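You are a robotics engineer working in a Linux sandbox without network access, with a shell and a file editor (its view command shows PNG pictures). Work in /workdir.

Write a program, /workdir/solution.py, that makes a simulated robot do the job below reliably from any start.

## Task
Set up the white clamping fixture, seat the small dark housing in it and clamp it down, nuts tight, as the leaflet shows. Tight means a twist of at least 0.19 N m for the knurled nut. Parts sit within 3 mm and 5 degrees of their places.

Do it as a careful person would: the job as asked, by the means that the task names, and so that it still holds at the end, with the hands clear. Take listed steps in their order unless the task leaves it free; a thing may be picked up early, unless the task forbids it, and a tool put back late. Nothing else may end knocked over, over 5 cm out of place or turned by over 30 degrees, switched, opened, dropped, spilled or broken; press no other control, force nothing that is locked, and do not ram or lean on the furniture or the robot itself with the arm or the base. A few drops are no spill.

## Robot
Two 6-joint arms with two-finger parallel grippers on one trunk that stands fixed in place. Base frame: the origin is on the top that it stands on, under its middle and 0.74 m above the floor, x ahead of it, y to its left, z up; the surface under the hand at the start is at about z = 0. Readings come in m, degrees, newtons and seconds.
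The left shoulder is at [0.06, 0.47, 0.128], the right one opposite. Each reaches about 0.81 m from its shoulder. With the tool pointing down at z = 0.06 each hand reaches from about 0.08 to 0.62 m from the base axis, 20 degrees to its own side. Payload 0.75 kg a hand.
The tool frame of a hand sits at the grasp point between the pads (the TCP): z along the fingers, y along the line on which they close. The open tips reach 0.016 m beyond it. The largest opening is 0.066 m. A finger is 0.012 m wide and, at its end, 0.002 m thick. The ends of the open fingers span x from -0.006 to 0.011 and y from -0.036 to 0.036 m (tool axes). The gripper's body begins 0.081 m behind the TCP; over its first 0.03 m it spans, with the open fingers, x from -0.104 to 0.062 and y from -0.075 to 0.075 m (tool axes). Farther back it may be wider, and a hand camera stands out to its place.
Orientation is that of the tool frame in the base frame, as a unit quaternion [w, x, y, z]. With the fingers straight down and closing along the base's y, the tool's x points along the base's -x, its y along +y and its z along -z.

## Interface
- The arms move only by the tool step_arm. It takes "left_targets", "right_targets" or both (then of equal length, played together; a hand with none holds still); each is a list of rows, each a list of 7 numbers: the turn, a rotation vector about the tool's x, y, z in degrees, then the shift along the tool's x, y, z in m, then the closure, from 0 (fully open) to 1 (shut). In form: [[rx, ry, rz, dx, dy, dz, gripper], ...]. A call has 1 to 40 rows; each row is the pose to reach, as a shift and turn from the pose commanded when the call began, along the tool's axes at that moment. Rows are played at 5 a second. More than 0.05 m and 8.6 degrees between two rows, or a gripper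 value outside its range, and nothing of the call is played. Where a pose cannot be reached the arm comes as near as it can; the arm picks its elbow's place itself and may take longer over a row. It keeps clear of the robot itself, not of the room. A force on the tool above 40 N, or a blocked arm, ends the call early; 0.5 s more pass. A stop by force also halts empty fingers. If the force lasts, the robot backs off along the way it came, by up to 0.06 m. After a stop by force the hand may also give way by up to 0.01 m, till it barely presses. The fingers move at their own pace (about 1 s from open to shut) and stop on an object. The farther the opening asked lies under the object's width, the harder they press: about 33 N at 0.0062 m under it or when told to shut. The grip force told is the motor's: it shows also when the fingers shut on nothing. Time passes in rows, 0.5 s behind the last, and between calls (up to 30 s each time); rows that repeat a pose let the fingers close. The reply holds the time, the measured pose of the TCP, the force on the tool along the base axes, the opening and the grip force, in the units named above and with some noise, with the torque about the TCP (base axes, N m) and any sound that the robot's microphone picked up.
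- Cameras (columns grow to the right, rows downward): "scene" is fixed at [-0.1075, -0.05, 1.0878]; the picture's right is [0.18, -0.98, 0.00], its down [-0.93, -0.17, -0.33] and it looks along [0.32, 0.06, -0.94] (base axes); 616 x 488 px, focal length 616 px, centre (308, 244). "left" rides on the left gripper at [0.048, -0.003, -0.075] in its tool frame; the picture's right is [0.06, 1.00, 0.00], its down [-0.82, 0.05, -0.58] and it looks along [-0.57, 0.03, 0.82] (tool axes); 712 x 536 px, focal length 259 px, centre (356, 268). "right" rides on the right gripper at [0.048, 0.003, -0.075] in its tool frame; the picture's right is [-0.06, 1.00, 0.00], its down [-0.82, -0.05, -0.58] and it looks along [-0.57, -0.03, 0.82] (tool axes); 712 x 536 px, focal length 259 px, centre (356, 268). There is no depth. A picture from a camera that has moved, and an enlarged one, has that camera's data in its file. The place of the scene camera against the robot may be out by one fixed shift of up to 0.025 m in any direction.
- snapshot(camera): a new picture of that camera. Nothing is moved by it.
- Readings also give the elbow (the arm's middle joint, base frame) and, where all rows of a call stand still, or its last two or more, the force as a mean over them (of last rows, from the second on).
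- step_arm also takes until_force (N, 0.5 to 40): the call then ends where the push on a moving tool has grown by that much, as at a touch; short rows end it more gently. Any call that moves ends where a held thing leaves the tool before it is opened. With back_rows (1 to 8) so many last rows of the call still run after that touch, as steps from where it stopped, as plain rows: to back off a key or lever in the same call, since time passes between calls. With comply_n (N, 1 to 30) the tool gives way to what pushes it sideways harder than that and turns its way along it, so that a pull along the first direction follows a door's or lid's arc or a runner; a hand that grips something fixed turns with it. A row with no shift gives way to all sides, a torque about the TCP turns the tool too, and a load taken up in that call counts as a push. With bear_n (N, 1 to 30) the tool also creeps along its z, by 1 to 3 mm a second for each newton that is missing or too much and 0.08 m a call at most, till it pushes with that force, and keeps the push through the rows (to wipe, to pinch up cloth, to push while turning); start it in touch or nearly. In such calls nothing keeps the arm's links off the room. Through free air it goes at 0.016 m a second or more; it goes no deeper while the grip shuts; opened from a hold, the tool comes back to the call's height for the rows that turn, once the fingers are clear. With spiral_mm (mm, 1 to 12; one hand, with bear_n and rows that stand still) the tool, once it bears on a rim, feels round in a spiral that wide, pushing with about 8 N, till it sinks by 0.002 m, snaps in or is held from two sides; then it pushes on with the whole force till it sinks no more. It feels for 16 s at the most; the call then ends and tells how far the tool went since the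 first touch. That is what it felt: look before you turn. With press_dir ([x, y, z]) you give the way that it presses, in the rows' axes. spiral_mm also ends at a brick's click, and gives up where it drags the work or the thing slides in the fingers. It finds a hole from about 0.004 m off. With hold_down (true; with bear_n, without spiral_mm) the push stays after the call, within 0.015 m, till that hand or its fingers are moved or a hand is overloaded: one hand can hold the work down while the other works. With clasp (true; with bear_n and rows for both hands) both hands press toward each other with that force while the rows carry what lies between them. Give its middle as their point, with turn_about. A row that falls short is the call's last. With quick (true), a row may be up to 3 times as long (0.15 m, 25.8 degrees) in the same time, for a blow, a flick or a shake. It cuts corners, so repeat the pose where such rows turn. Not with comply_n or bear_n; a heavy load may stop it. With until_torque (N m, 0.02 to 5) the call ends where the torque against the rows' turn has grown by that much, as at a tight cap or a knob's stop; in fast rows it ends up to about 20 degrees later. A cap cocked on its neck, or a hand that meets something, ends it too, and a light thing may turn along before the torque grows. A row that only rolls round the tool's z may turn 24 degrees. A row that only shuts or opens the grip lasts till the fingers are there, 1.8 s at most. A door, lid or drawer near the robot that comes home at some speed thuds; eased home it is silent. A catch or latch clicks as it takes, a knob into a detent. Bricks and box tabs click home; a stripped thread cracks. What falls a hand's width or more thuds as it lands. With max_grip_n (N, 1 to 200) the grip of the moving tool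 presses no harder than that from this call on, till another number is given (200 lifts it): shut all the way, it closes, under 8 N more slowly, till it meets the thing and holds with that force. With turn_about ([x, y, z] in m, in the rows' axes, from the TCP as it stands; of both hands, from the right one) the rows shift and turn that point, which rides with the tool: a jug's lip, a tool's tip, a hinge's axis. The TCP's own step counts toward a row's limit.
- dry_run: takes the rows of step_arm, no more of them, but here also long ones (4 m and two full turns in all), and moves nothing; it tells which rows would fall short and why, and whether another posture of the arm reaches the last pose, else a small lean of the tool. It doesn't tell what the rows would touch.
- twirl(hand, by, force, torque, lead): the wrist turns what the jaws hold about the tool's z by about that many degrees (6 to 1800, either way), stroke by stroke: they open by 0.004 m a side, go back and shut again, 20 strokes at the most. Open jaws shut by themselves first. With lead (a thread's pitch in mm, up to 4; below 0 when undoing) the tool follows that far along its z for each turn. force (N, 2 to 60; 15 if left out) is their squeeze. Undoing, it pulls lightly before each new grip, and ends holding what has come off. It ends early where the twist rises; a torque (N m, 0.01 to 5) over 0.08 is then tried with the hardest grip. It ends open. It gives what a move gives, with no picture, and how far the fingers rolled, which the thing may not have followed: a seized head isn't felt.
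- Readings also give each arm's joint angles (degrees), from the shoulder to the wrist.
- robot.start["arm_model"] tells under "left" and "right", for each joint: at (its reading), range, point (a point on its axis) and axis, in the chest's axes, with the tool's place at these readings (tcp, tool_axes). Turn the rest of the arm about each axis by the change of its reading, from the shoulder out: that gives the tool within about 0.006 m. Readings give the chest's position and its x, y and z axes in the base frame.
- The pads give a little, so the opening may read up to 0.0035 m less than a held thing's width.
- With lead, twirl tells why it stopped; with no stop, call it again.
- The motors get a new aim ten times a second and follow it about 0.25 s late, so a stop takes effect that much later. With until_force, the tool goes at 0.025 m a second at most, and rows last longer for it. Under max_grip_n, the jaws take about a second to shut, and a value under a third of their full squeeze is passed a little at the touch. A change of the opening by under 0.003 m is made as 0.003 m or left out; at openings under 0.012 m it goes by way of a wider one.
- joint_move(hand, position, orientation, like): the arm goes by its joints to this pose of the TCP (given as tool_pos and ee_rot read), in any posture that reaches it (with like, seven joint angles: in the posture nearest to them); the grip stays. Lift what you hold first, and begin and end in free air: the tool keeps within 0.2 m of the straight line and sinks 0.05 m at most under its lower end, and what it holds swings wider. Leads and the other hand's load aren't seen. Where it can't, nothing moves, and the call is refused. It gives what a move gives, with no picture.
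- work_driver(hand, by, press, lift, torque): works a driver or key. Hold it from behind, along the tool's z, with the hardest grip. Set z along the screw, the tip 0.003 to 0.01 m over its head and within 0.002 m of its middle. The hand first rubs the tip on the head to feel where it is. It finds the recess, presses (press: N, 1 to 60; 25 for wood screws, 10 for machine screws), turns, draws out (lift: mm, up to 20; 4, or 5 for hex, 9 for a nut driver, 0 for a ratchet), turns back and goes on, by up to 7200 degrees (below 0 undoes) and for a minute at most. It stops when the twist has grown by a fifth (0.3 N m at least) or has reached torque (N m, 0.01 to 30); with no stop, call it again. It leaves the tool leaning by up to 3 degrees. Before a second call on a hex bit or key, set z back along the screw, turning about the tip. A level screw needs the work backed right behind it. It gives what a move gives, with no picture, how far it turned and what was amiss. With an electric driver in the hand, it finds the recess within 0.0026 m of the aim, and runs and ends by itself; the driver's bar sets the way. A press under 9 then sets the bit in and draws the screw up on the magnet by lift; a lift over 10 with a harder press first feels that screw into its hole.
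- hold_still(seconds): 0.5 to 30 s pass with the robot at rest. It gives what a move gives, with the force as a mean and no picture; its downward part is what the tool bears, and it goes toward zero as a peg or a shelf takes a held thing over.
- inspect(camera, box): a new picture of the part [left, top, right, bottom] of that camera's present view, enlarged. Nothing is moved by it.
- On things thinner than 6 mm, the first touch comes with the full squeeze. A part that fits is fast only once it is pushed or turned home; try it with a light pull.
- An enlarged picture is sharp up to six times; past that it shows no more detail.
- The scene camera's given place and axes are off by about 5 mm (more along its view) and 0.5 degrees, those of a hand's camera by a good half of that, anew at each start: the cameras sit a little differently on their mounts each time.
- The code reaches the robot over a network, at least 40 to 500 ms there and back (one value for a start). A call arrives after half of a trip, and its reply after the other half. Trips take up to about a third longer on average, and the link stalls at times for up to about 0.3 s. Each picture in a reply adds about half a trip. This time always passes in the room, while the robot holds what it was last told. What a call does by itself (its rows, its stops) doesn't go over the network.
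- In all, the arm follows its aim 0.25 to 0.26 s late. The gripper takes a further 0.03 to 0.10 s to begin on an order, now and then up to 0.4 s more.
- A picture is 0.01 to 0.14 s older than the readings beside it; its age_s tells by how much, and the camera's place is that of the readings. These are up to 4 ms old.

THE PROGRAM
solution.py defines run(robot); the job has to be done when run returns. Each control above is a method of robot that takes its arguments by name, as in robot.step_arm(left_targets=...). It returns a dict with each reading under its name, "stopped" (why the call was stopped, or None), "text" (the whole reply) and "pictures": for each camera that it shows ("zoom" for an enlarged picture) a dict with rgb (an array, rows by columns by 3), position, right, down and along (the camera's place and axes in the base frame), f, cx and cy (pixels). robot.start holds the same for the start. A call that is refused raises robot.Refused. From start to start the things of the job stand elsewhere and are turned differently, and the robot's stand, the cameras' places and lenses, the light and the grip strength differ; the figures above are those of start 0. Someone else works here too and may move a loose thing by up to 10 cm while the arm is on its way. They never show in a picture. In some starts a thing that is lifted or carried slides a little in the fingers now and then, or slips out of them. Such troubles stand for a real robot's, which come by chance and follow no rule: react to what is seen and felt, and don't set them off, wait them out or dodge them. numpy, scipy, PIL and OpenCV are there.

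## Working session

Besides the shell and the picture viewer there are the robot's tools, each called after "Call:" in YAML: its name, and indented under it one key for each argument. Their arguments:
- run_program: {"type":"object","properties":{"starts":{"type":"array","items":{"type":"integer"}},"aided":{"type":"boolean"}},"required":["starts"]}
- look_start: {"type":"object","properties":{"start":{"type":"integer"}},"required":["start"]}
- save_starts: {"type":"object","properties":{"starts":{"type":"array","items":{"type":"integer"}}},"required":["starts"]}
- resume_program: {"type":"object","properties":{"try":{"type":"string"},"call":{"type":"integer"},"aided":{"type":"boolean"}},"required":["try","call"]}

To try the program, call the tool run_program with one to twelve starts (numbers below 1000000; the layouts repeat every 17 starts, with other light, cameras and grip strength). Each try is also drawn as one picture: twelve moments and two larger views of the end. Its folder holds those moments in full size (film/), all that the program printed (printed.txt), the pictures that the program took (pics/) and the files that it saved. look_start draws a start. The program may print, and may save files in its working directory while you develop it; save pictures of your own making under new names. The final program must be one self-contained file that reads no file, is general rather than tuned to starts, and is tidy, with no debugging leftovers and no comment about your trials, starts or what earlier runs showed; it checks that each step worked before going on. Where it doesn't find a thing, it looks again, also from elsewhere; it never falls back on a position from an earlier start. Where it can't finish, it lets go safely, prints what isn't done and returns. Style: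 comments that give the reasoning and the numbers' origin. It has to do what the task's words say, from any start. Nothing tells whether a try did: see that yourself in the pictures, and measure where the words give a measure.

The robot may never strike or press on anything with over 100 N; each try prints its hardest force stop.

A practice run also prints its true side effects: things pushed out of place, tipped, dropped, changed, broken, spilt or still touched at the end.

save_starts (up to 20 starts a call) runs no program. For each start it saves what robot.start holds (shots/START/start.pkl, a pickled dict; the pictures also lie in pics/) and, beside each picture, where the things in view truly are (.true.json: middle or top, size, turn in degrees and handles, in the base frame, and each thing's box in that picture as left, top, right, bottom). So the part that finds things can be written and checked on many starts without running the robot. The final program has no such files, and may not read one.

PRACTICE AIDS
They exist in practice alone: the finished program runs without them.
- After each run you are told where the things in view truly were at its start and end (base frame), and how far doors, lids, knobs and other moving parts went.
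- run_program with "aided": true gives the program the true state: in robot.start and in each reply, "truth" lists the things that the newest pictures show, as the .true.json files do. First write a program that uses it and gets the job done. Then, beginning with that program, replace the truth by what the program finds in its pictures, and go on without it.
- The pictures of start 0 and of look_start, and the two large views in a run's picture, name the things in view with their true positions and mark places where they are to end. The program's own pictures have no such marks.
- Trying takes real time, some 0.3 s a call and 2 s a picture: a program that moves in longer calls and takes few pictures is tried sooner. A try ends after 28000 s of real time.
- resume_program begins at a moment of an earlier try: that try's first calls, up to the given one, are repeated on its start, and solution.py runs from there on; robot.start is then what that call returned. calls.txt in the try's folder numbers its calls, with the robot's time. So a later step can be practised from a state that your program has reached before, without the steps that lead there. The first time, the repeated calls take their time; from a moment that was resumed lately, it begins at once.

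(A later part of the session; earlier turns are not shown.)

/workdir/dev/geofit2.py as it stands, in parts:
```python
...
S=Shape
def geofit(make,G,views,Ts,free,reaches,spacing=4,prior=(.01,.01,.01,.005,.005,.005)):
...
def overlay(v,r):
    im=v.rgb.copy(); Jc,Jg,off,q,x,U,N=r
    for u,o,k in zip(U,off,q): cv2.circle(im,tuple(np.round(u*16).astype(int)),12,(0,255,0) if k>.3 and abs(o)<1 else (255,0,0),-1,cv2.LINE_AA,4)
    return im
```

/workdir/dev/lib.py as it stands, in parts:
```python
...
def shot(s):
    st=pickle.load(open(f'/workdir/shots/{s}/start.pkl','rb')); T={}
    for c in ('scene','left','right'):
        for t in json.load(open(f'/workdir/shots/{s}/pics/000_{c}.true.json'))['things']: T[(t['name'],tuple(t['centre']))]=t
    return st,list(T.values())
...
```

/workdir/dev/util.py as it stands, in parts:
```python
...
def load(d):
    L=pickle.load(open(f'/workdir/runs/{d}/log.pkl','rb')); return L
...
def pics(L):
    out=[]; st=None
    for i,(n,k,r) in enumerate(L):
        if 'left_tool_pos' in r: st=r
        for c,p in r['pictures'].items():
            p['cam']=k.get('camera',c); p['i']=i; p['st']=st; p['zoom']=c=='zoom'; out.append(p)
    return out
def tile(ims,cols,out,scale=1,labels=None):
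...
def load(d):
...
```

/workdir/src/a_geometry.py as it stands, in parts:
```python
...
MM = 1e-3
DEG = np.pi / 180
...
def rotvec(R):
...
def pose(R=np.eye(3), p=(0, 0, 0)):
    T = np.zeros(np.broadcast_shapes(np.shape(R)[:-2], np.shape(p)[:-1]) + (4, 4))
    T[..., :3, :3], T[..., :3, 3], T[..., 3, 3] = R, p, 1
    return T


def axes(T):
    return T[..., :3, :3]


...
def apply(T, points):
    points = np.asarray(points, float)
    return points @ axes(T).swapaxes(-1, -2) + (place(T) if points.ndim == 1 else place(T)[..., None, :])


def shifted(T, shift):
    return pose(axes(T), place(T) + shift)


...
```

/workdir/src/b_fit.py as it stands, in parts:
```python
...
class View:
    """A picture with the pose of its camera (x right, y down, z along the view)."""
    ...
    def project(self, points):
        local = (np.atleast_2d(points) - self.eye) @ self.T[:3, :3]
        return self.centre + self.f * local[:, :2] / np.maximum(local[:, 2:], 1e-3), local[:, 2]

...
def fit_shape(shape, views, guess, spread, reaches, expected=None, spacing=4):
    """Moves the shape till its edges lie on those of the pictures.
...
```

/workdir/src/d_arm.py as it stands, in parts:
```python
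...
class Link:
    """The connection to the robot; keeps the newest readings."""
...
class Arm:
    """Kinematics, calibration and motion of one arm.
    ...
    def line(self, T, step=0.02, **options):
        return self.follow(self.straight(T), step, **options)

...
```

```bash
cd /workdir && cat dev/harness.py dev/util.py dev/lib.py dev/geofit2.py dev/fing3.py tmp/tile.py; ls old
```

```text
# ---- dev harness (not part of the final program)
import pickle, time, traceback
LOG=[]
def note(kind,**k): LOG.append(('note:'+kind,k,{'pictures':{}}))
def _strip(r):
    r=dict(r); P={}
    for c,p in r.get('pictures',{}).items():
        p=dict(p); p['png']=cv2.imencode('.png',np.asarray(p.pop('rgb'))[:,:,::-1],[cv2.IMWRITE_PNG_COMPRESSION,1])[1]; P[c]=p
    r['pictures']=P; return r
_f=open('log.pk','wb')
def _dump():
    while LOG: pickle.dump(LOG.pop(0),_f)
    _f.flush()
_call=Link.call
NCALL=[0]
def _logged(self,name,**a):
    if NCALL[0]==0: LOG.append(('start',{},_strip(self.robot.start)))
    r=_call(self,name,**a); NCALL[0]+=1; s=_strip(r); s['n']=NCALL[0]; LOG.append((name,a,s)); _dump(); return r
Link.call=_logged
import pickle, cv2, numpy as np, glob
def load(d):
    L=pickle.load(open(f'/workdir/runs/{d}/log.pkl','rb')); return L
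def img(p):
    if 'rgb' not in p: p['rgb']=cv2.imdecode(p['png'],1)[:,:,::-1].copy()
    return p['rgb']
def pics(L):
    out=[]; st=None
    for i,(n,k,r) in enumerate(L):
        if 'left_tool_pos' in r: st=r
        for c,p in r['pictures'].items():
            p['cam']=k.get('camera',c); p['i']=i; p['st']=st; p['zoom']=c=='zoom'; out.append(p)
    return out
def tile(ims,cols,out,scale=1,labels=None):
    h=max(i.shape[0] for i in ims); w=max(i.shape[1] for i in ims); T=[]
    for j,i in enumerate(ims):
        if i.ndim==2: i=np.dstack([i]*3)
        t=np.zeros((h,w,3),np.uint8); t[:i.shape[0],:i.shape[1]]=i[:,:,::-1]
        if scale!=1: t=cv2.resize(t,None,fx=scale,fy=scale,interpolation=cv2.INTER_AREA if scale<1 else cv2.INTER_CUBIC)
        if labels: cv2.putText(t,str(labels[j]),(4,14),0,0.45,(0,255,255),1)
        T.append(t)
    while len(T)%cols: T.append(T[0]*0)
    cv2.imwrite(out,np.vstack([np.hstack(T[i:i+cols]) for i in range(0,len(T),cols)]))
def load(d):
    import os
    if os.path.exists(f'/workdir/runs/{d}/log.pkl'): return pickle.load(open(f'/workdir/runs/{d}/log.pkl','rb'))
    L=[]
    with open(f'/workdir/runs/{d}/log.pk','rb') as f:
        while True:
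            try: L.append(pickle.load(f))
            except (EOFError,pickle.UnpicklingError): return L
import sys; sys.path.insert(0,'/workdir/dev')
from util import *
import types, glob, json, time
def note(*a,**k): pass
for f in sorted(glob.glob('/workdir/src/*.py')): exec(compile(open(f).read(),f,'exec'))
np.set_printoptions(suppress=True,linewidth=170,precision=3)
def shot(s):
    st=pickle.load(open(f'/workdir/shots/{s}/start.pkl','rb')); T={}
    for c in ('scene','left','right'):
        for t in json.load(open(f'/workdir/shots/{s}/pics/000_{c}.true.json'))['things']: T[(t['name'],tuple(t['centre']))]=t
    return st,list(T.values())
def draw(v,shape,T,im=None,col=(0,255,0),sp=4):
    im=v.rgb.copy() if im is None else im
    for u in shape.edge_points(v,T,sp)[1]: cv2.circle(im,tuple(np.round(u*16).astype(int)),10,col,-1,cv2.LINE_AA,4)
    return im
from lib import *
S=Shape
def geofit(make,G,views,Ts,free,reaches,spacing=4,prior=(.01,.01,.01,.005,.005,.005)):
    for reach in reaches:
        sh=make(G); D=[]
        for k in free:
            g=dict(G); g[k]+=.01; s=make(g); D.append(([(a[0]-b[0])/.01 for a,b in zip(s.solids,sh.solids)],[(a[0]-b[0])/.01 for a,b in zip(s.rims,sh.rims)]))
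        items=[(c,np.stack([d[0][i] for d in D],2)) for i,(c,_) in enumerate(sh.solids)]+[(r[0],np.stack([d[1][i] for d in D],2)) for i,r in enumerate(sh.rims)]
        V=np.vstack([i[0] for i in items]); dV=np.vstack([i[1] for i in items]); rows=[]
        for v,T in zip(views,Ts):
            P,U,N,K,dP=[],[],[],[],[]
            for line,pix,con in sh.outlines(v,T):
                idx=np.linalg.norm(line[:,None]-V[None],axis=2).argmin(1); d=dV[idx]
                sides=np.roll(pix,-1,0)-pix; ln=np.linalg.norm(sides,axis=1)+1e-9; run=np.r_[0,np.cumsum(ln)]; n=int(np.clip(run[-1]/spacing,12,1500)); at=(np.arange(n)+.5)*run[-1]/n; k=np.searchsorted(run,at)-1; s=((at-run[k])/ln[k])[:,None]
                P.append(line[k]+s*(np.roll(line,-1,0)-line)[k]); dP.append(d[k]+s[:,:,None]*(np.roll(d,-1,0)-d)[k]); N.append(np.c_[sides[k,1],-sides[k,0]]/ln[k,None]); K.append(np.full(n,con))
            P,N,K,dP=map(np.concatenate,(P,N,K,dP)); U,_=v.project(apply(T,P)); keep=v.shows(U); keep[keep]=~sh.hides(P[keep],apply(inverse(T),v.eye))
            P,U,N,K,dP=[a[keep] for a in (P,U,N,K,dP)]; off,q=v.find_edges(U,N,K,None,reach)
            W=apply(T,P); loc=(W-v.eye)@v.T[:3,:3]; pull=(np.c_[N,-(N*loc[:,:2]).sum(1)/loc[:,2]]*v.f/loc[:,2:])@v.T[:3,:3].T
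            rows.append([np.c_[np.cross(W-T[:3,3],pull),pull],np.einsum('ni,nik->nk',pull@T[:3,:3],dP),off,q,np.zeros(6),U,N])
        xg=np.zeros(len(free))
        for it in range(7):
            sc=max(reach*.7**it,reach/4,.6); A=np.eye(len(free))*.2; b=np.zeros(len(free)); Ks=[]
            for Jc,Jg,off,q,x,_,_ in rows:
                w=q**2/(1+((off-Jc@x-Jg@xg)/sc)**2)**2; H=np.linalg.inv(Jc.T@(Jc*w[:,None])+np.diag(np.array(prior)**-2.)); B=Jc.T@(Jg*w[:,None]); e=Jc.T@(w*off)
                A+=Jg.T@(Jg*w[:,None])-B.T@H@B; b+=Jg.T@(w*off)-B.T@H@e; Ks.append((H,B,e))
            xg=np.linalg.solve(A,b)
            for r,(H,B,e) in zip(rows,Ks): r[4]=H@(e-B@xg)
        for i,r in enumerate(rows): Ts[i]=nudged(Ts[i],r[4])
        for k,x in zip(free,xg): G[k]+=x
    sd=np.sqrt(np.diag(np.linalg.inv(A)))
    print(' '.join(f'{k}={G[k]:.2f}({s:.2f})' for k,s in zip(free,sd)))
    return rows
def overlay(v,r):
    im=v.rgb.copy(); Jc,Jg,off,q,x,U,N=r
    for u,o,k in zip(U,off,q): cv2.circle(im,tuple(np.round(u*16).astype(int)),12,(0,255,0) if k>.3 and abs(o)<1 else (255,0,0),-1,cv2.LINE_AA,4)
    return im
from geofit2 import *
def make(G):
    g=types.SimpleNamespace(**G)
    w=np.array([(g.x1,g.y0,16),(g.x0,g.y0,16),(g.x1,g.t,16),(g.x0,g.t,16),(21.7,4.3,-41),(g.kx,g.ky,-40),(g.bx,g.by,-58),(-18.9,22,-58)])
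    bow = np.array([(x, y, z) for x, z in ((22, -41), (27.5, -46), (28.5, -53), (22, -72), (-20, -72), (-20, -56)) for y in (4.5, 27)])
    return S([((s+(0,32.95,0))*(1,k,1),c) for s,c in ((w,S.DARK),(bow,S.UNSEEN)) for k in (1,-1)])
G=dict(x1=8.5,x0=-1,y0=0,t=1.3,kx=22.5,ky=19,bx=-18.9,by=7.5)
views,Ts=[],[]
for s in range(17):
    st,_=shot(s); link=Link(types.SimpleNamespace(start=st))
    for side in ('left','right'):
        a=Arm(link,side); v=View(st['pictures'][side],a.mount); v.blind[430:]=1; v.blind[:,:100]=1; v.blind[:,-100:]=1
        f=fit_shape(make(G),[v],pose(),[.005]*3+[.003]*3,(16,12,8,5,3,2)); views.append(v); Ts.append(f.T)
        print(s,side,round(f.support,2),(apply(f.T,[.004,0,.016])/MM-[4,0,16]).round(1),(rotvec(axes(f.T))/DEG).round(1))
rows=geofit(make,G,views,Ts,['x0','t','ky','by'],(2,2,2,2),prior=[.002]*3+[.003]*3)
D=np.array([np.r_[apply(T,[.004,0,.016])/MM-[4,0,16],rotvec(axes(T))/DEG] for T in Ts]); print(D.mean(0),D.std(0))
tile([overlay(views[i],rows[i]) for i in (0,3,4,9)],2,'tmp/a.png')
import sys, cv2, numpy as np
# tile.py out cols scale files...
out,cols,scale=sys.argv[1],int(sys.argv[2]),float(sys.argv[3])
ims=[cv2.imread(f) for f in sys.argv[4:]]
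h=max(i.shape[0] for i in ims); w=max(i.shape[1] for i in ims)
T=[]
for f,i in zip(sys.argv[4:],ims):
    t=np.zeros((h,w,3),np.uint8); t[:i.shape[0],:i.shape[1]]=i
    t=cv2.resize(t,None,fx=scale,fy=scale,interpolation=cv2.INTER_AREA if scale<1 else cv2.INTER_CUBIC)
    cv2.putText(t,f.split('/')[-1][:-4],(4,14),0,0.45,(0,255,255),1)
    T.append(t)
while len(T)%cols: T.append(T[0]*0)
cv2.imwrite(out,np.vstack([np.hstack(T[i:i+cols]) for i in range(0,len(T),cols)]))
a_geometry.py
b_fit.py
d_arm.py
```

View /workdir/start0/pics/000_scene.png

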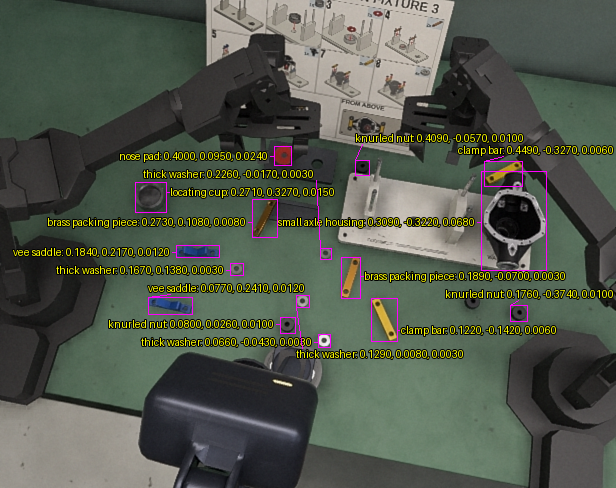

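```bash
cd /workdir && cat > dev/t1.py <<'E'
from lib import *
st,tr=shot(0)
for t in tr: print({k:v for k,v in t.items() if k!='box'})
print(st['text'][:1500])
E
python dev/t1.py; cat dev/exp1.py; ls runs/006_start13 runs/006_start13/pics | head -80
```

```text
{'name': 'locating cup', 'centre': [0.271, 0.327, 0.015], 'size': [0.054, 0.054, 0.029], 'yaw': 95.0, 'tilt': 0, 'foot_top_z': [0.0, 0.029]}
{'name': 'nose pad', 'centre': [0.4, 0.095, 0.024], 'size': [0.039, 0.039, 0.003], 'yaw': -90.0, 'tilt': 0, 'foot_top_z': [0.022, 0.025]}
{'name': 'small axle housing', 'centre': [0.309, -0.322, 0.068], 'size': [0.168, 0.102, 0.12], 'yaw': 0.0, 'tilt': 0, 'foot_top_z': [0.008, 0.128]}
{'name': 'brass packing piece', 'centre': [0.189, -0.07, 0.003], 'size': [0.014, 0.078, 0.006], 'yaw': -98.0, 'tilt': 0, 'foot_top_z': [0.0, 0.006]}
{'name': 'vee saddle', 'centre': [0.077, 0.241, 0.012], 'size': [0.014, 0.078, 0.024], 'yaw': 179.0, 'tilt': 0, 'foot_top_z': [0.0, 0.024]}
{'name': 'clamp bar', 'centre': [0.449, -0.327, 0.006], 'size': [0.014, 0.078, 0.012], 'yaw': 39.0, 'tilt': 0, 'foot_top_z': [0.0, 0.012]}
{'name': 'brass packing piece', 'centre': [0.273, 0.108, 0.008], 'size': [0.014, 0.078, 0.006], 'yaw': -107.0, 'tilt': 19, 'foot_top_z': [0.0, 0.017]}
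{'name': 'vee saddle', 'centre': [0.184, 0.217, 0.012], 'size': [0.014, 0.078, 0.024], 'yaw': 9.0, 'tilt': 0, 'foot_top_z': [0.0, 0.024]}
{'name': 'clamp bar', 'centre': [0.122, -0.142, 0.006], 'size': [0.014, 0.078, 0.012], 'yaw': -57.0, 'tilt': 0, 'foot_top_z': [0.0, 0.012]}
{'name': 'thick washer', 'centre': [0.066, -0.043, 0.003], 'size': [0.022, 0.022, 0.005], 'yaw': -148.0, 'tilt': 0, 'foot_top_z': [0.0, 0.005]}
{'name': 'thick washer', 'centre': [0.167, 0.138, 0.003], 'size': [0.022, 0.022, 0.005], 'yaw': -97.0, 'tilt': 0, 'foot_top_z': [0.0, 0.005]}
{'name': 'thick washer', 'centre': [0.226, -0.017, 0.003], 'size': [0.022, 0.022, 0.005], 'yaw': -70.0, 'tilt': 0, 'foot_top_z': [0.0, 0.005]}
{'name': 'thick washer', 'centre': [0.129, 0.008, 0.003], 'size': [0.022, 0.022, 0.005], 'yaw': -179.0, 'tilt': 0, 'foot_top_z': [0.0, 0.005]}
{'name': 'knurled nut', 'centre': [0.409, -0.057, 0.01], 'size': [0.026, 0.026, 0.019], 'yaw': 175.0, 'tilt': 0, 'foot_top_z': [0.0, 0.019]}
{'name': 'knurled nut', 'centre': [0.08, 0.026, 0.01], 'size': [0.026, 0.026, 0.019], 'yaw': -115.0, 'tilt': 0, 'foot_top_z': [0.0, 0.019]}
{'name': 'knurled nut', 'centre': [0.176, -0.374, 0.01], 'size': [0.026, 0.026, 0.019], 'yaw': -140.0, 'tilt': 0, 'foot_top_z': [0.0, 0.019]}
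time: 0.0
left_tool_pos: [0.2754, 0.0886, 0.2881]
left_ee_rot: [-0.006, 0.003, 1.0, 0.011]
left_contact_force: [0.6, 0.6, 0.4]
left_moment: [-0.02, 0.02, 0.02]
left_finger_gap: 0.0659
left_grasp_force: 0.0
left_joint angles: [60.5, 20.2, 0.0, 50.5, 0.1, 110.6, 60.2]
left_elbow: [0.139, 0.3309, 0.3891]
right_tool_pos: [0.3088, -0.1708, 0.2889]
right_ee_rot: [-0.008, -0.002, 1.0, -0.008]
right_contact_force: [-0.4, 0.5, 0.0]
right_moment: [-0.01, 0.01, 0.01]
right_finger_gap: 0.0659
right_grasp_force: 0.1
right_joint angles: [50.2, 8.3, 0.0, 67.7, 0.1, 105.2, 49.9]
right_elbow: [0.1251, -0.3911, 0.4161]
chest position: [0.0002, -0.0, 0.1282]
chest axes: [[1.0, -0.0004, 0.0], [0.0004, 1.0, 0.0], [0.0, 0.0, 1.0]]
def fixture_shape():
    S=Shape
    so=[(np.vstack([rounded_box(70,175,8,z,(0,-49)) for z in (0,15.5)]),S.UNSEEN)]
    for sx in (-1,1):
        for y in (-212,114): so.append((lathe([(3.5,16),(3.5,18.6)],(58*sx,y),16),S.DARK))
    for sy in (-1,1):
        so.append((box((-40,40),(sy*78-8.7,sy*78+8.7),(16,85)),S.ANY))
        for sx in (-1,1): so.append((lathe([(3.8,85),(3.8,158.8),(3,159.6)],(29*sx,78*sy),16),S.ANY))
    return Shape(so,[(rounded_box(70.2,175.2,8,16,(0,-49)),Z,S.BRIGHT),(ring(9.9,16,(-8.5,-8.2)),Z,S.DARK)])
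FING=np.array([[0,200],[255,185],[285,190],[285,235],[200,536],[0,536]]),np.array([[712,225],[445,195],[418,200],[418,240],[490,536],[712,536]])
def run(robot):
    link=Link(robot); A={s:Arm(link,s) for s in ('left','right')}
    truth=robot.start['truth']; T={t['name']:t for t in truth}
    F=np.array(T['nose pad']['centre'])+[-0.07,-0.257,-0.024]; fix=fixture_shape(); TF=pose(None,F)
    def go(a,T,**k):
        q=a.solve(T)
        if q is None: print('unreach',T[:3,3].round(3)); return False
        e=a.follow(a.swing(q),**k)
        if e: print('stop',e)
        return True
    def line(a,T,**k):
        if a.solve(T) is None: print('unreach',T[:3,3].round(3)); return False
        e=a.follow(a.straight(T),**k)
        if e: print('stop',e)
        return True
    park=lambda a: go(a,pose(pointing_down(0),[0.3,0.5*a.outward,0.3]))
    for a in A.values(): park(a)
    def zoomat(a,p,size):
        v=View(dict(rgb=np.zeros((536,712,3),np.uint8),f=259.1,cx=356,cy=268),a.tool()@a.camera_on_tool())
        (u,),(z,)=v.project(p); w=np.clip(size/z*259.1,712/6,712)/2; h=w*536/712; u=np.clip(u,[w,h],[712-w,536-h])
        note('cam',T=v.T,tool=a.tool(),q=a.joints(),side=a.side,p=p)
        return link.picture(a.side,[u[0]-w,u[1]-h,u[0]+w,u[1]+h])
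    for a in A.values():
        obs=[]
        for dx,dy,z,yaw,lean in [(-.06,.05,.27,0,-10),(-.14,.2,.25,-40,0),(-.03,.12,.21,-90,-5),(-.15,.0,.21,10,5),(-.25,.12,.13,-20,20),(-.02,.05,.24,45,-15),(-.15,.3,.12,-60,15),(-.03,.08,.2,0,0)]:
            c=F+[0,-0.03,0]; s=a.outward
            for k in range(10):
                Tt=pose(pointing_down(yaw*s*DEG,lean*DEG),c+[dx-0.006*k,(dy+0.015*k)*s,z])
                if a.solve(Tt) is not None: break
            line(a,pose(a.tool()[:3,:3],np.r_[a.tool()[:2,3],max(a.tool()[2,3],0.2)])); go(a,raised(Tt,max(0,0.2-z))); line(a,Tt,rest=2)
            v=View(link.picture(a.side),a.tool()@a.camera_on_tool())
            for f in FING: cv2.fillPoly(v.blind,[f],1)
            sp=[.05]*3+[.02]*3
            if obs: fits=[fit_shape(fix,[v],TF,sp,(16,12,8,5,3,2))]
            else: fits=[fit_shape(fix,[v],shifted(TF,[i,j,0]),sp,(24,16,12,8,5,3,2)) for i in (-.015,0,.015) for j in (-.015,0,.015)]
            f=max(fits,key=lambda f:f.support); print(a.side,round(f.support,2),f.points,(difference(f.T,TF)/np.r_[[DEG]*3,[MM]*3]).round(1))
            if f.support<0.4: continue
            obs.append((a.joints(),inverse(v.T)@f.T))
            def res(x):
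                return np.concatenate([difference(a.tool(q,x)@a.camera_on_tool(x)@C,TF)/np.r_[[.15*DEG]*3,[.5*MM]*3] for q,C in obs]+[x/Arm.SPREAD])
            s=least_squares(res,a.calibration,x_scale=Arm.SPREAD,loss='soft_l1'); a.calibration=s.x
        print(a.side,(a.calibration/np.r_[[DEG]*11,[MM]*3]).round(2),s.cost); note('cal',side=a.side,x=a.calibration,obs=obs,F=F)
        # close-ups of studs
        for sx in (-1,1):
            p=F+[0.029*sx,0.078*a.outward,0.16]
            for yaw in (0,-60):
                if line(a,pose(pointing_down(yaw*a.outward*DEG,8*DEG),p+[0,0,0.035]),rest=1):
                    zoomat(a,p,1); zoomat(a,p-[0,0,0.01],0.06)
        # friction ramps
        for P in ([0.3,0.12*a.outward,0.21],[0.25,0.35*a.outward,0.08]):
            line(a,raised(a.tool(),0.01)); go(a,pose(pointing_down(0),P[:2]+[0.22])); line(a,pose(pointing_down(0),P))
            q0=a.aim.copy()
            for k in list(range(1,8))+list(range(6,-8,-1))+list(range(-6,8)):
                a.play([q0+k*0.2*DEG*np.array([1,1,-1,1,1,1])]); note('ramp',side=a.side,aim=a.aim,q=a.joints())
        # fingers
        line(a,pose(pointing_down(0),[0.25,0.35*a.outward,0.1]))
        for c in (1,0.6,0):
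            a.play([a.aim]*3,c); zoomat(a,a.tool()[:3,3],1); zoomat(a,apply(a.tool(),[0,0,0.01]),0.05 if c else 0.09)
        line(a,raised(a.tool(),0.12))
        seen=set()
        for t in truth:
            p=np.array(t['centre']); n=t['name']
            if (p[1]>0)!=(a.side=='left') or n in seen: continue
            seen.add(n); big='housing' in n
            out=np.arctan2(p[1]-a.shoulder[1],p[0]-a.shoulder[0])
            views=[(0,-12),(-60,5),(60,5),(120,-10),(-120,-10),(0,20)]
            for dy,lean in views:
                R=pointing_down(out+dy*DEG,lean*DEG); h=0.14 if big or (p[0]>0.27 and abs(p[1]-F[1])<0.22) else 0.06
                Tt=pose(R,p-R[:,2]*h)
                if a.solve(Tt) is None or Tt[0,3]>0.43 or np.hypot(*Tt[:2,3])<0.14: continue
                Th=a.tool()
                if np.linalg.norm(Th[:2,3]-Tt[:2,3])>0.1:
                    line(a,raised(Th,max(0,0.2-Th[2,3]))); go(a,raised(Tt,max(0,0.2-Tt[2,3])))
                go(a,Tt,rest=1); note('thing',t=t); zoomat(a,p,max(t['size'])*1.5+0.01)
        line(a,raised(a.tool(),max(0,0.22-a.tool()[2,3]))); park(a)
    _dump()
runs/006_start13:
calls.txt
film
film.png
log.pk
pics
printed.txt
solution.py

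runs/006_start13/pics:
000_left.json
000_left.png
000_right.json
000_right.png
000_scene.json
000_scene.png
007_left.json
007_left.png
012_left.json
012_left.png
017_left.json
017_left.png
022_left.json
022_left.png
026_left.json
026_left.png
031_left.json
031_left.png
037_left.json
037_left.png
042_left.json
042_left.png
044_zoom.json
044_zoom.png
045_zoom.json
045_zoom.png
048_zoom.json
048_zoom.png
049_zoom.json
049_zoom.png
051_zoom.json
051_zoom.png
052_zoom.json
052_zoom.png
055_zoom.json
055_zoom.png
056_zoom.json
056_zoom.png
147_zoom.json
147_zoom.png
148_zoom.json
148_zoom.png
150_zoom.json
150_zoom.png
151_zoom.json
151_zoom.png
153_zoom.json
153_zoom.png
154_zoom.json
154_zoom.png
160_zoom.json
160_zoom.png
163_zoom.json
163_zoom.png
165_zoom.json
165_zoom.png
168_zoom.json
168_zoom.png
170_zoom.json
170_zoom.png
173_zoom.json
173_zoom.png
177_zoom.json
177_zoom.png
180_zoom.json
180_zoom.png
182_zoom.json
182_zoom.png
184_zoom.json
184_zoom.png
```

```bash
cd /workdir && python tmp/tile.py tmp/a.png 2 0.85 runs/006_start13/pics/147_zoom.png runs/006_start13/pics/148_zoom.png runs/006_start13/pics/150_zoom.png runs/006_start13/pics/151_zoom.png runs/006_start13/pics/153_zoom.png runs/006_start13/pics/154_zoom.png; cat dev/fing2.py
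```

```text
from cal2 import *
C,TF,A=calibrated('006_start13'); a=A['left']; M=a.camera_on_tool(); print(M[:3,3],a.mount[:3,3])
v=View(dict(rgb=np.zeros((536,712,3),np.uint8),f=259.1,cx=356,cy=268),M)
off={0:0,26:692,65.9:1384}
P={'tip+':{26:((636,737),(781,747)),65.9:((523,1422),(890,1445))},
'tip-':{26:((638,785),(775,793)),65.9:((530,1470),(877,1492))},
'apex':{26:((610,820),(800,830)),65.9:((483,1505),(920,1527))},
'hbot':{26:((475,1282),(898,1294)),65.9:((260,1972),(1097,1990)),0:((622,597),(755,600))},
'knee':{26:((478,872),(940,895)),0:((655,190),(770,197))},
'archbase':{26:((288,1123),(1113,1157)),0:((577,442),(843,453))},
'screw1':{26:((301,1253),(1083,1272)),0:((575,568),(829,575))},
'back':{26:((462,1338),(905,1347)),65.9:((240,2024),(1115,2043))},
'archtop':{26:((410,860),(1010,890)),0:((635,180),(795,188))},
'archfront':{26:((278,1070),(1128,1075)),0:((578,400),(850,380))},
'outerknee':{26:((285,847),(1120,887)),0:((470,155),(965,185))},
}
for n,d in P.items():
    def res(x):
        r=[]
        for g,uv in d.items():
            for s,u in zip((-1,1),uv):
                r+=list(v.project(np.array([x[0],s*(x[1]+g/2)+x[3],x[2]])*MM)[0][0]-[u[0]/2-.25,(u[1]-off[g]+380)/2-.25])
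        return r
    s=least_squares(res,[0,0,-10,0]); print(n,s.x.round(1),np.abs(s.fun).max().round(1))
def onplane(u,g,axis,val):
    f=(np.array([u[0]/2-.25,(u[1]-off[g]+380)/2-.25])-v.centre)/v.f; r=M[:3,:3]@[*f,1]; return (M[:3,3]+r*(val*MM-M[axis,3])/r[axis])/MM
print(onplane((187,433),0,2,-57),onplane((1200,463),0,2,-57),onplane((0,650),0,0,27),onplane((1368,690),0,0,27))
```

View /workdir/tmp/a.png

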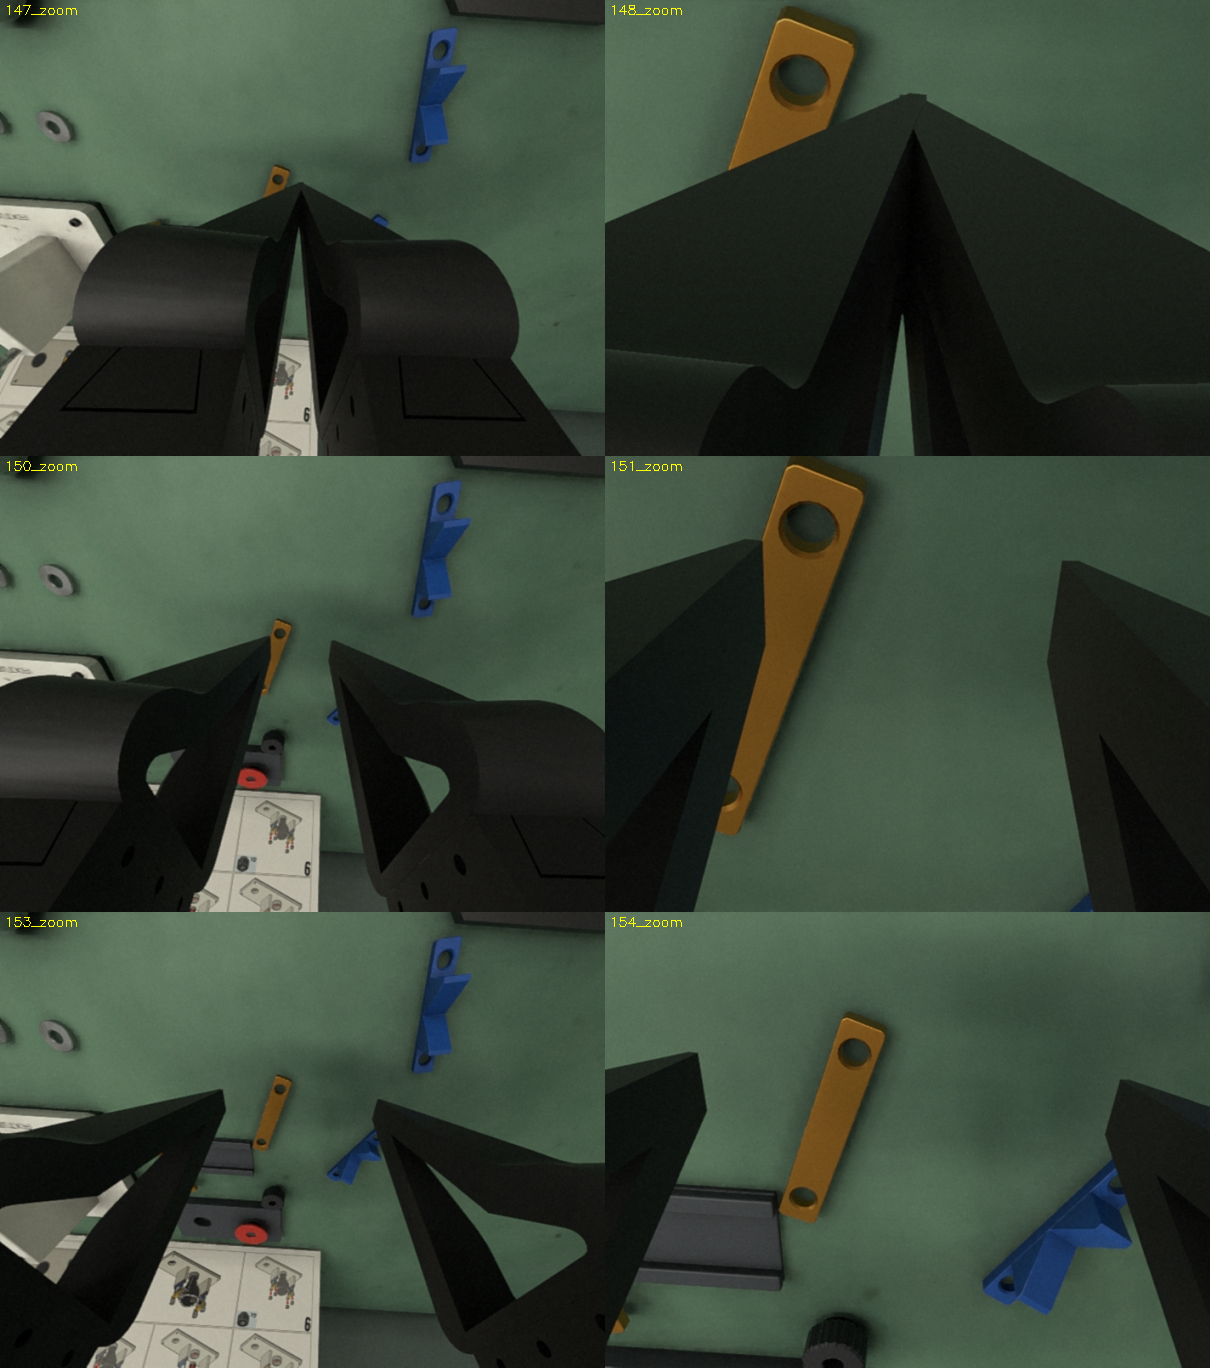

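```bash
cd /workdir && cat > dev/fing4.py <<'E'
from geofit2 import *
def make(G,gap=65.9):
    g=types.SimpleNamespace(**G)
    w=np.array([(g.x1,g.y0,16),(g.x0,g.y0,16),(g.x1,g.t,16),(g.x0,g.t,16),(21.7,4.3,-41),(g.kx,g.ky,-40),(g.bx,g.by,-58),(-18.9,22,-58)])
    return S([((w+(0,gap/2,0))*(1,k,1),S.DARK) for k in (1,-1)])
def tipmask(v,T,gap,r=14):
    m=np.ones(v.size[::-1],np.uint8)
    for k in (1,-1):
        (u,),(d,)=v.project(apply(T,np.array([3.5,k*gap/2,16])*MM)); cv2.circle(m,tuple(u.round().astype(int)),int(r*MM*v.f/d),0,-1)
    v.blind=m
G=dict(x1=8.5,x0=-1,y0=0,t=1.3,kx=22.5,ky=19,bx=-18.9,by=7.5)
views,Ts=[],[]
for d in ('006_start13','006_start2'):
    L=load(d); st=L[0][2]; link=Link(types.SimpleNamespace(start=st))
    P=[p for p in pics(L)]
    for p in P:
        if p['zoom'] and 1000>p['f']>700 and p['st'][p['cam']+'_finger_gap']>.06 and abs(p['st'][p['cam']+'_tool_pos'][2]-.1)<.01 and abs(p['st'][p['cam']+'_tool_pos'][0]-.25)<.01:
            a=Arm(link,p['cam']); img(p); v=View(p,a.mount); print(d,p['i'],p['cam'],p['f'])
            T=pose(); tipmask(v,T,65.9,20)
            f=max((fit_shape(make(G),[v],shifted(T,np.array(s)*MM),[.003]*3+[.003]*3,(30,20,12,8,5,3,2),expected=T) for s in [(0,0,0),(2,0,0),(-2,0,0),(0,2,0),(0,-2,0)]),key=lambda f:f.support)
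            print(round(f.support,2),(apply(f.T,[.004,0,.016])/MM-[4,0,16]).round(1),(rotvec(axes(f.T))/DEG).round(1)); tipmask(v,f.T,65.9)
            views.append(v); Ts.append(f.T)
rows=geofit(make,G,views,Ts,['x0','t','ky','by'],(6,4,3,2,2),prior=[.0005]*3+[.003]*3)
D=np.array([np.r_[apply(T,[.004,0,.016])/MM-[4,0,16],rotvec(axes(T))/DEG] for T in Ts]); print(D)
tile([overlay(views[i],rows[i]) for i in range(min(4,len(views)))],2,'tmp/a.png')
views,Ts=[],[]
for s in range(17):
    st,_=shot(s); link=Link(types.SimpleNamespace(start=st))
    for side in ('left','right'):
        a=Arm(link,side); v=View(st['pictures'][side],a.mount); tipmask(v,pose(),65.9,20)
        f=max((fit_shape(make(G),[v],pose(p=np.array(s)*MM),[.003]*3+[.003]*3,(8,5,3,2,2),expected=pose(),spacing=2) for s in [(0,0,0),(2,0,0),(-2,0,0),(0,2,0),(0,-2,0)]),key=lambda f:f.support); Ts.append(f.T)
        print(s,side,round(f.support,2),(apply(f.T,[.004,0,.016])/MM-[4,0,16]).round(1))
D=np.array([np.r_[apply(T,[.004,0,.016])/MM-[4,0,16],rotvec(axes(T))/DEG] for T in Ts]); print(D.mean(0),D.std(0))
E
python dev/fing4.py
```

```text
006_start13 217 left 708.6
0.51 [ 0.1 -1.2 -0.6] [-0.1  0.1  0.3]
006_start13 587 right 759.0
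0.48 [-1.7 -4.   3.6] [ 0.   0.1 -0.1]
006_start2 190 left 756.1
0.48 [ 0.3  4.8 -3.8] [-0.   0.1  0. ]
x0=-1.49(0.08) t=1.46(0.19) ky=17.59(0.49) by=2.48(0.33)
[[ 1.059 -1.186 -3.438 -0.157  0.132  0.355]
 [-0.635 -3.909  0.411  0.066  0.127 -0.151]
 [ 0.276  4.866 -3.773 -0.025  0.12   0.027]]
0 left 0.86 [-0.5 -3.   2.5]
0 right 0.85 [-0.2  3.4 -1.1]
1 left 1.0 [ 0.5 -1.3 -0.5]
1 right 0.97 [0.6 0.3 0.7]
2 left 0.96 [-0.1  5.4 -2.6]
2 right 0.98 [ 4.  -0.3 -4.7]
3 left 1.0 [ 3.4 -1.5 -6. ]
3 right 0.66 [-1.1  0.6 -1.3]
4 left 1.0 [ 2.  -1.8 -1.4]
4 right 0.93 [-1.5  1.7  0.8]
5 left 0.99 [-0.1 -4.4 -1.6]
5 right 0.99 [ 1.2  0.5 -1.3]
6 left 1.0 [ 1.3 -1.4 -5.7]
6 right 0.96 [0.9 1.  1. ]
7 left 1.0 [-3.1 -0.9  3.2]
7 right 0.99 [ 1.1 -0.3 -3.8]
8 left 1.0 [ 1.7 -1.7 -2.5]
8 right 0.98 [ 0.9 -2.1  0.4]
9 left 1.0 [ 3.1  0.7 -4.2]
9 right 0.6 [ 1.3 -0.6 -4. ]
10 left 1.0 [ 0.8  0.2 -0.3]
10 right 1.0 [-2.7  3.1 -0.6]
11 left 1.0 [-0.5  0.9 -1. ]
11 right 0.82 [ 2.7 -0.6 -2.4]
12 left 0.98 [ 1.4 -1.6 -3.9]
12 right 1.0 [-1.9  0.3  3.5]
13 left 1.0 [ 1.1 -1.2 -3.8]
13 right 0.95 [-0.5 -3.8 -0.2]
14 left 0.95 [-0.2 -1.1 -1.1]
14 right 0.94 [ 0.1  3.9 -0.9]
15 left 1.0 [ 1.3  0.8 -1.6]
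15 right 0.92 [-2.7 -1.5  5.6]
16 left 1.0 [ 2.6 -0.8 -7.2]
16 right 0.56 [-1.1 -0.4  4.4]
[ 0.47  -0.218 -1.222 -0.004  0.031  0.01 ] [1.699 2.023 2.893 0.065 0.028 0.117]
```

View /workdir/tmp/a.png

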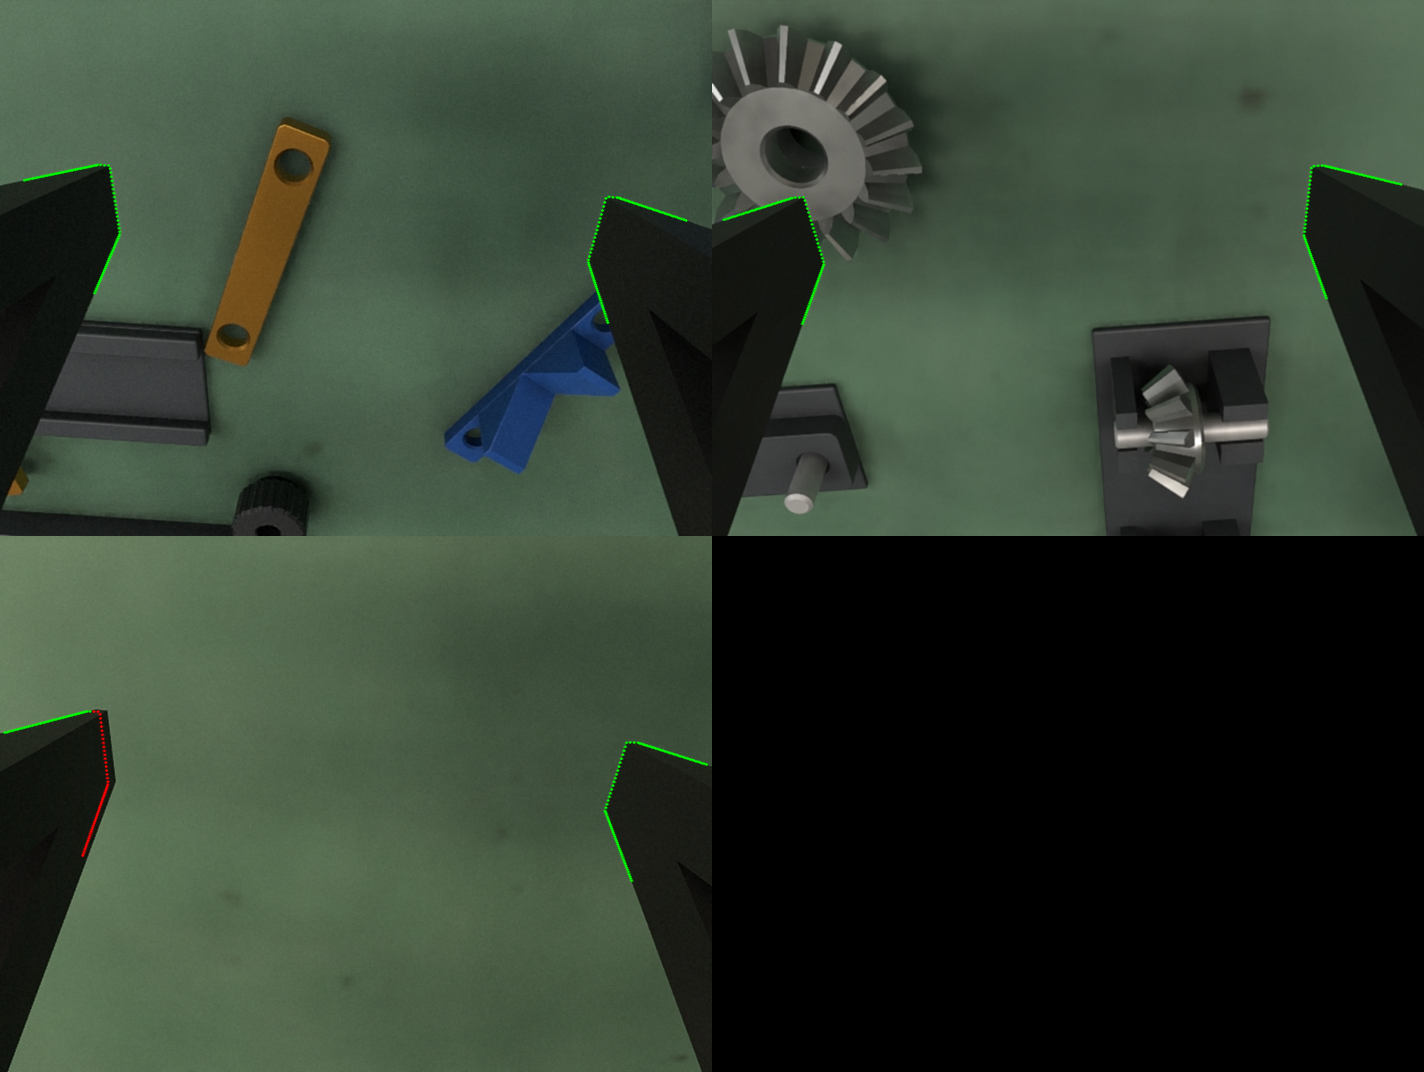

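```bash
cd /workdir && cat > dev/t2.py <<'E'
from lib import *
im=np.full((700,1400,3),255,np.uint8); im2=im.copy()
col={'locating cup':(0,0,0),'nose pad':(0,0,255),'small axle housing':(255,0,255),'brass packing piece':(0,100,180),'vee saddle':(255,0,0),'clamp bar':(0,200,230),'thick washer':(150,150,150),'knurled nut':(0,120,0)}
for s in range(17):
    st,tr=shot(s); pad=[t for t in tr if t['name']=='nose pad']
    F=np.array(pad[0]['centre'][:2])+[-.08,-.257] if pad else None
    print(s,F,len(tr),np.round(st['pictures']['scene']['position'],2),np.round(st['pictures']['scene']['along'],2),round(st['pictures']['scene']['f']),st['arm_model']['left']['point'][1],st['pictures']['left']['f'])
    for t in tr:
        c=np.array(t['centre'][:2]); cv2.circle(im,(int(700-c[1]*1000),int(650-c[0]*1000)),6,col[t['name']],-1)
        if F is not None: d=c-F; cv2.circle(im2,(int(700-d[1]*1000),int(300-d[0]*1000)),6,col[t['name']],-1)
cv2.rectangle(im2,(700-126,230),(700+224,370),(0,0,0)); cv2.circle(im,(700,650),44,(0,0,0))
for y in (230,1170): cv2.circle(im,(y,590),108,(0,0,0))
for i in (im,im2):
    for k in range(0,1400,100): cv2.line(i,(k,0),(k,8),(0,0,0))
cv2.imwrite('tmp/a.png',cv2.resize(np.vstack([im,im2]),None,fx=.6,fy=.6,interpolation=cv2.INTER_AREA))
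E
python dev/t2.py
```

```text
0 [ 0.32  -0.162] 16 [-0.11 -0.05  1.09] [ 0.32  0.06 -0.94] 616 [0.06, 0.47, 0.0] 259.1
1 [ 0.27  -0.162] 16 [0.01 0.12 1.03] [ 0.15 -0.12 -0.98] 518 [0.06, 0.47, 0.0] 259.1
2 [ 0.37  -0.162] 16 [-0.01 -0.11  1.09] [ 0.24  0.02 -0.97] 586 [0.06, 0.47, 0.0] 259.1
3 [ 0.37  -0.062] 16 [0.05 0.11 1.11] [ 0.2  -0.01 -0.98] 537 [0.06, 0.47, 0.0] 259.1
4 [ 0.37  -0.112] 16 [ 0.1  -0.09  1.05] [ 0.18  0.03 -0.98] 624 [0.06, 0.47, 0.0] 259.1
5 [ 0.37  -0.112] 16 [-0.22  0.12  1.39] [ 0.3  -0.11 -0.95] 670 [0.06, 0.47, 0.0] 259.1
6 [ 0.32  -0.112] 16 [-0.12 -0.25  1.07] [ 0.35  0.18 -0.92] 528 [0.06, 0.47, 0.0] 259.1
7 [ 0.37  -0.062] 16 [-0.15 -0.43  0.93] [ 0.41  0.41 -0.82] 571 [0.06, 0.47, 0.0] 259.1
8 [ 0.37  -0.162] 16 [-0.04 -0.26  1.36] [ 0.24  0.21 -0.95] 670 [0.06, 0.47, 0.0] 259.1
9 [ 0.37  -0.162] 16 [0.05 0.15 1.11] [ 0.2  -0.05 -0.98] 553 [0.06, 0.47, 0.0] 259.1
10 [ 0.37  -0.262] 16 [-0.13 -0.02  1.52] [ 0.21  0.01 -0.98] 670 [0.06, 0.47, 0.0] 259.1
11 [ 0.37  -0.062] 16 [0.02 0.19 1.09] [ 0.21 -0.16 -0.96] 565 [0.06, 0.47, 0.0] 259.1
12 [ 0.37  -0.062] 16 [-0.06  0.2   1.08] [ 0.32 -0.11 -0.94] 603 [0.06, 0.47, 0.0] 259.1
13 [0.37  0.038] 16 [-0.11  0.11  1.09] [ 0.32 -0.03 -0.95] 616 [0.06, 0.47, 0.0] 259.1
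14 [ 0.37  -0.062] 16 [ 0.03 -0.1   1.19] [ 0.22  0.15 -0.96] 670 [0.06, 0.47, 0.0] 259.1
15 [ 0.37  -0.062] 16 [ 0.01 -0.16  1.06] [ 0.2   0.21 -0.96] 578 [0.06, 0.47, 0.0] 259.1
16 [ 0.37  -0.062] 16 [-0.04  0.    1.1 ] [ 0.23 -0.01 -0.97] 585 [0.06, 0.47, 0.0] 259.1
```

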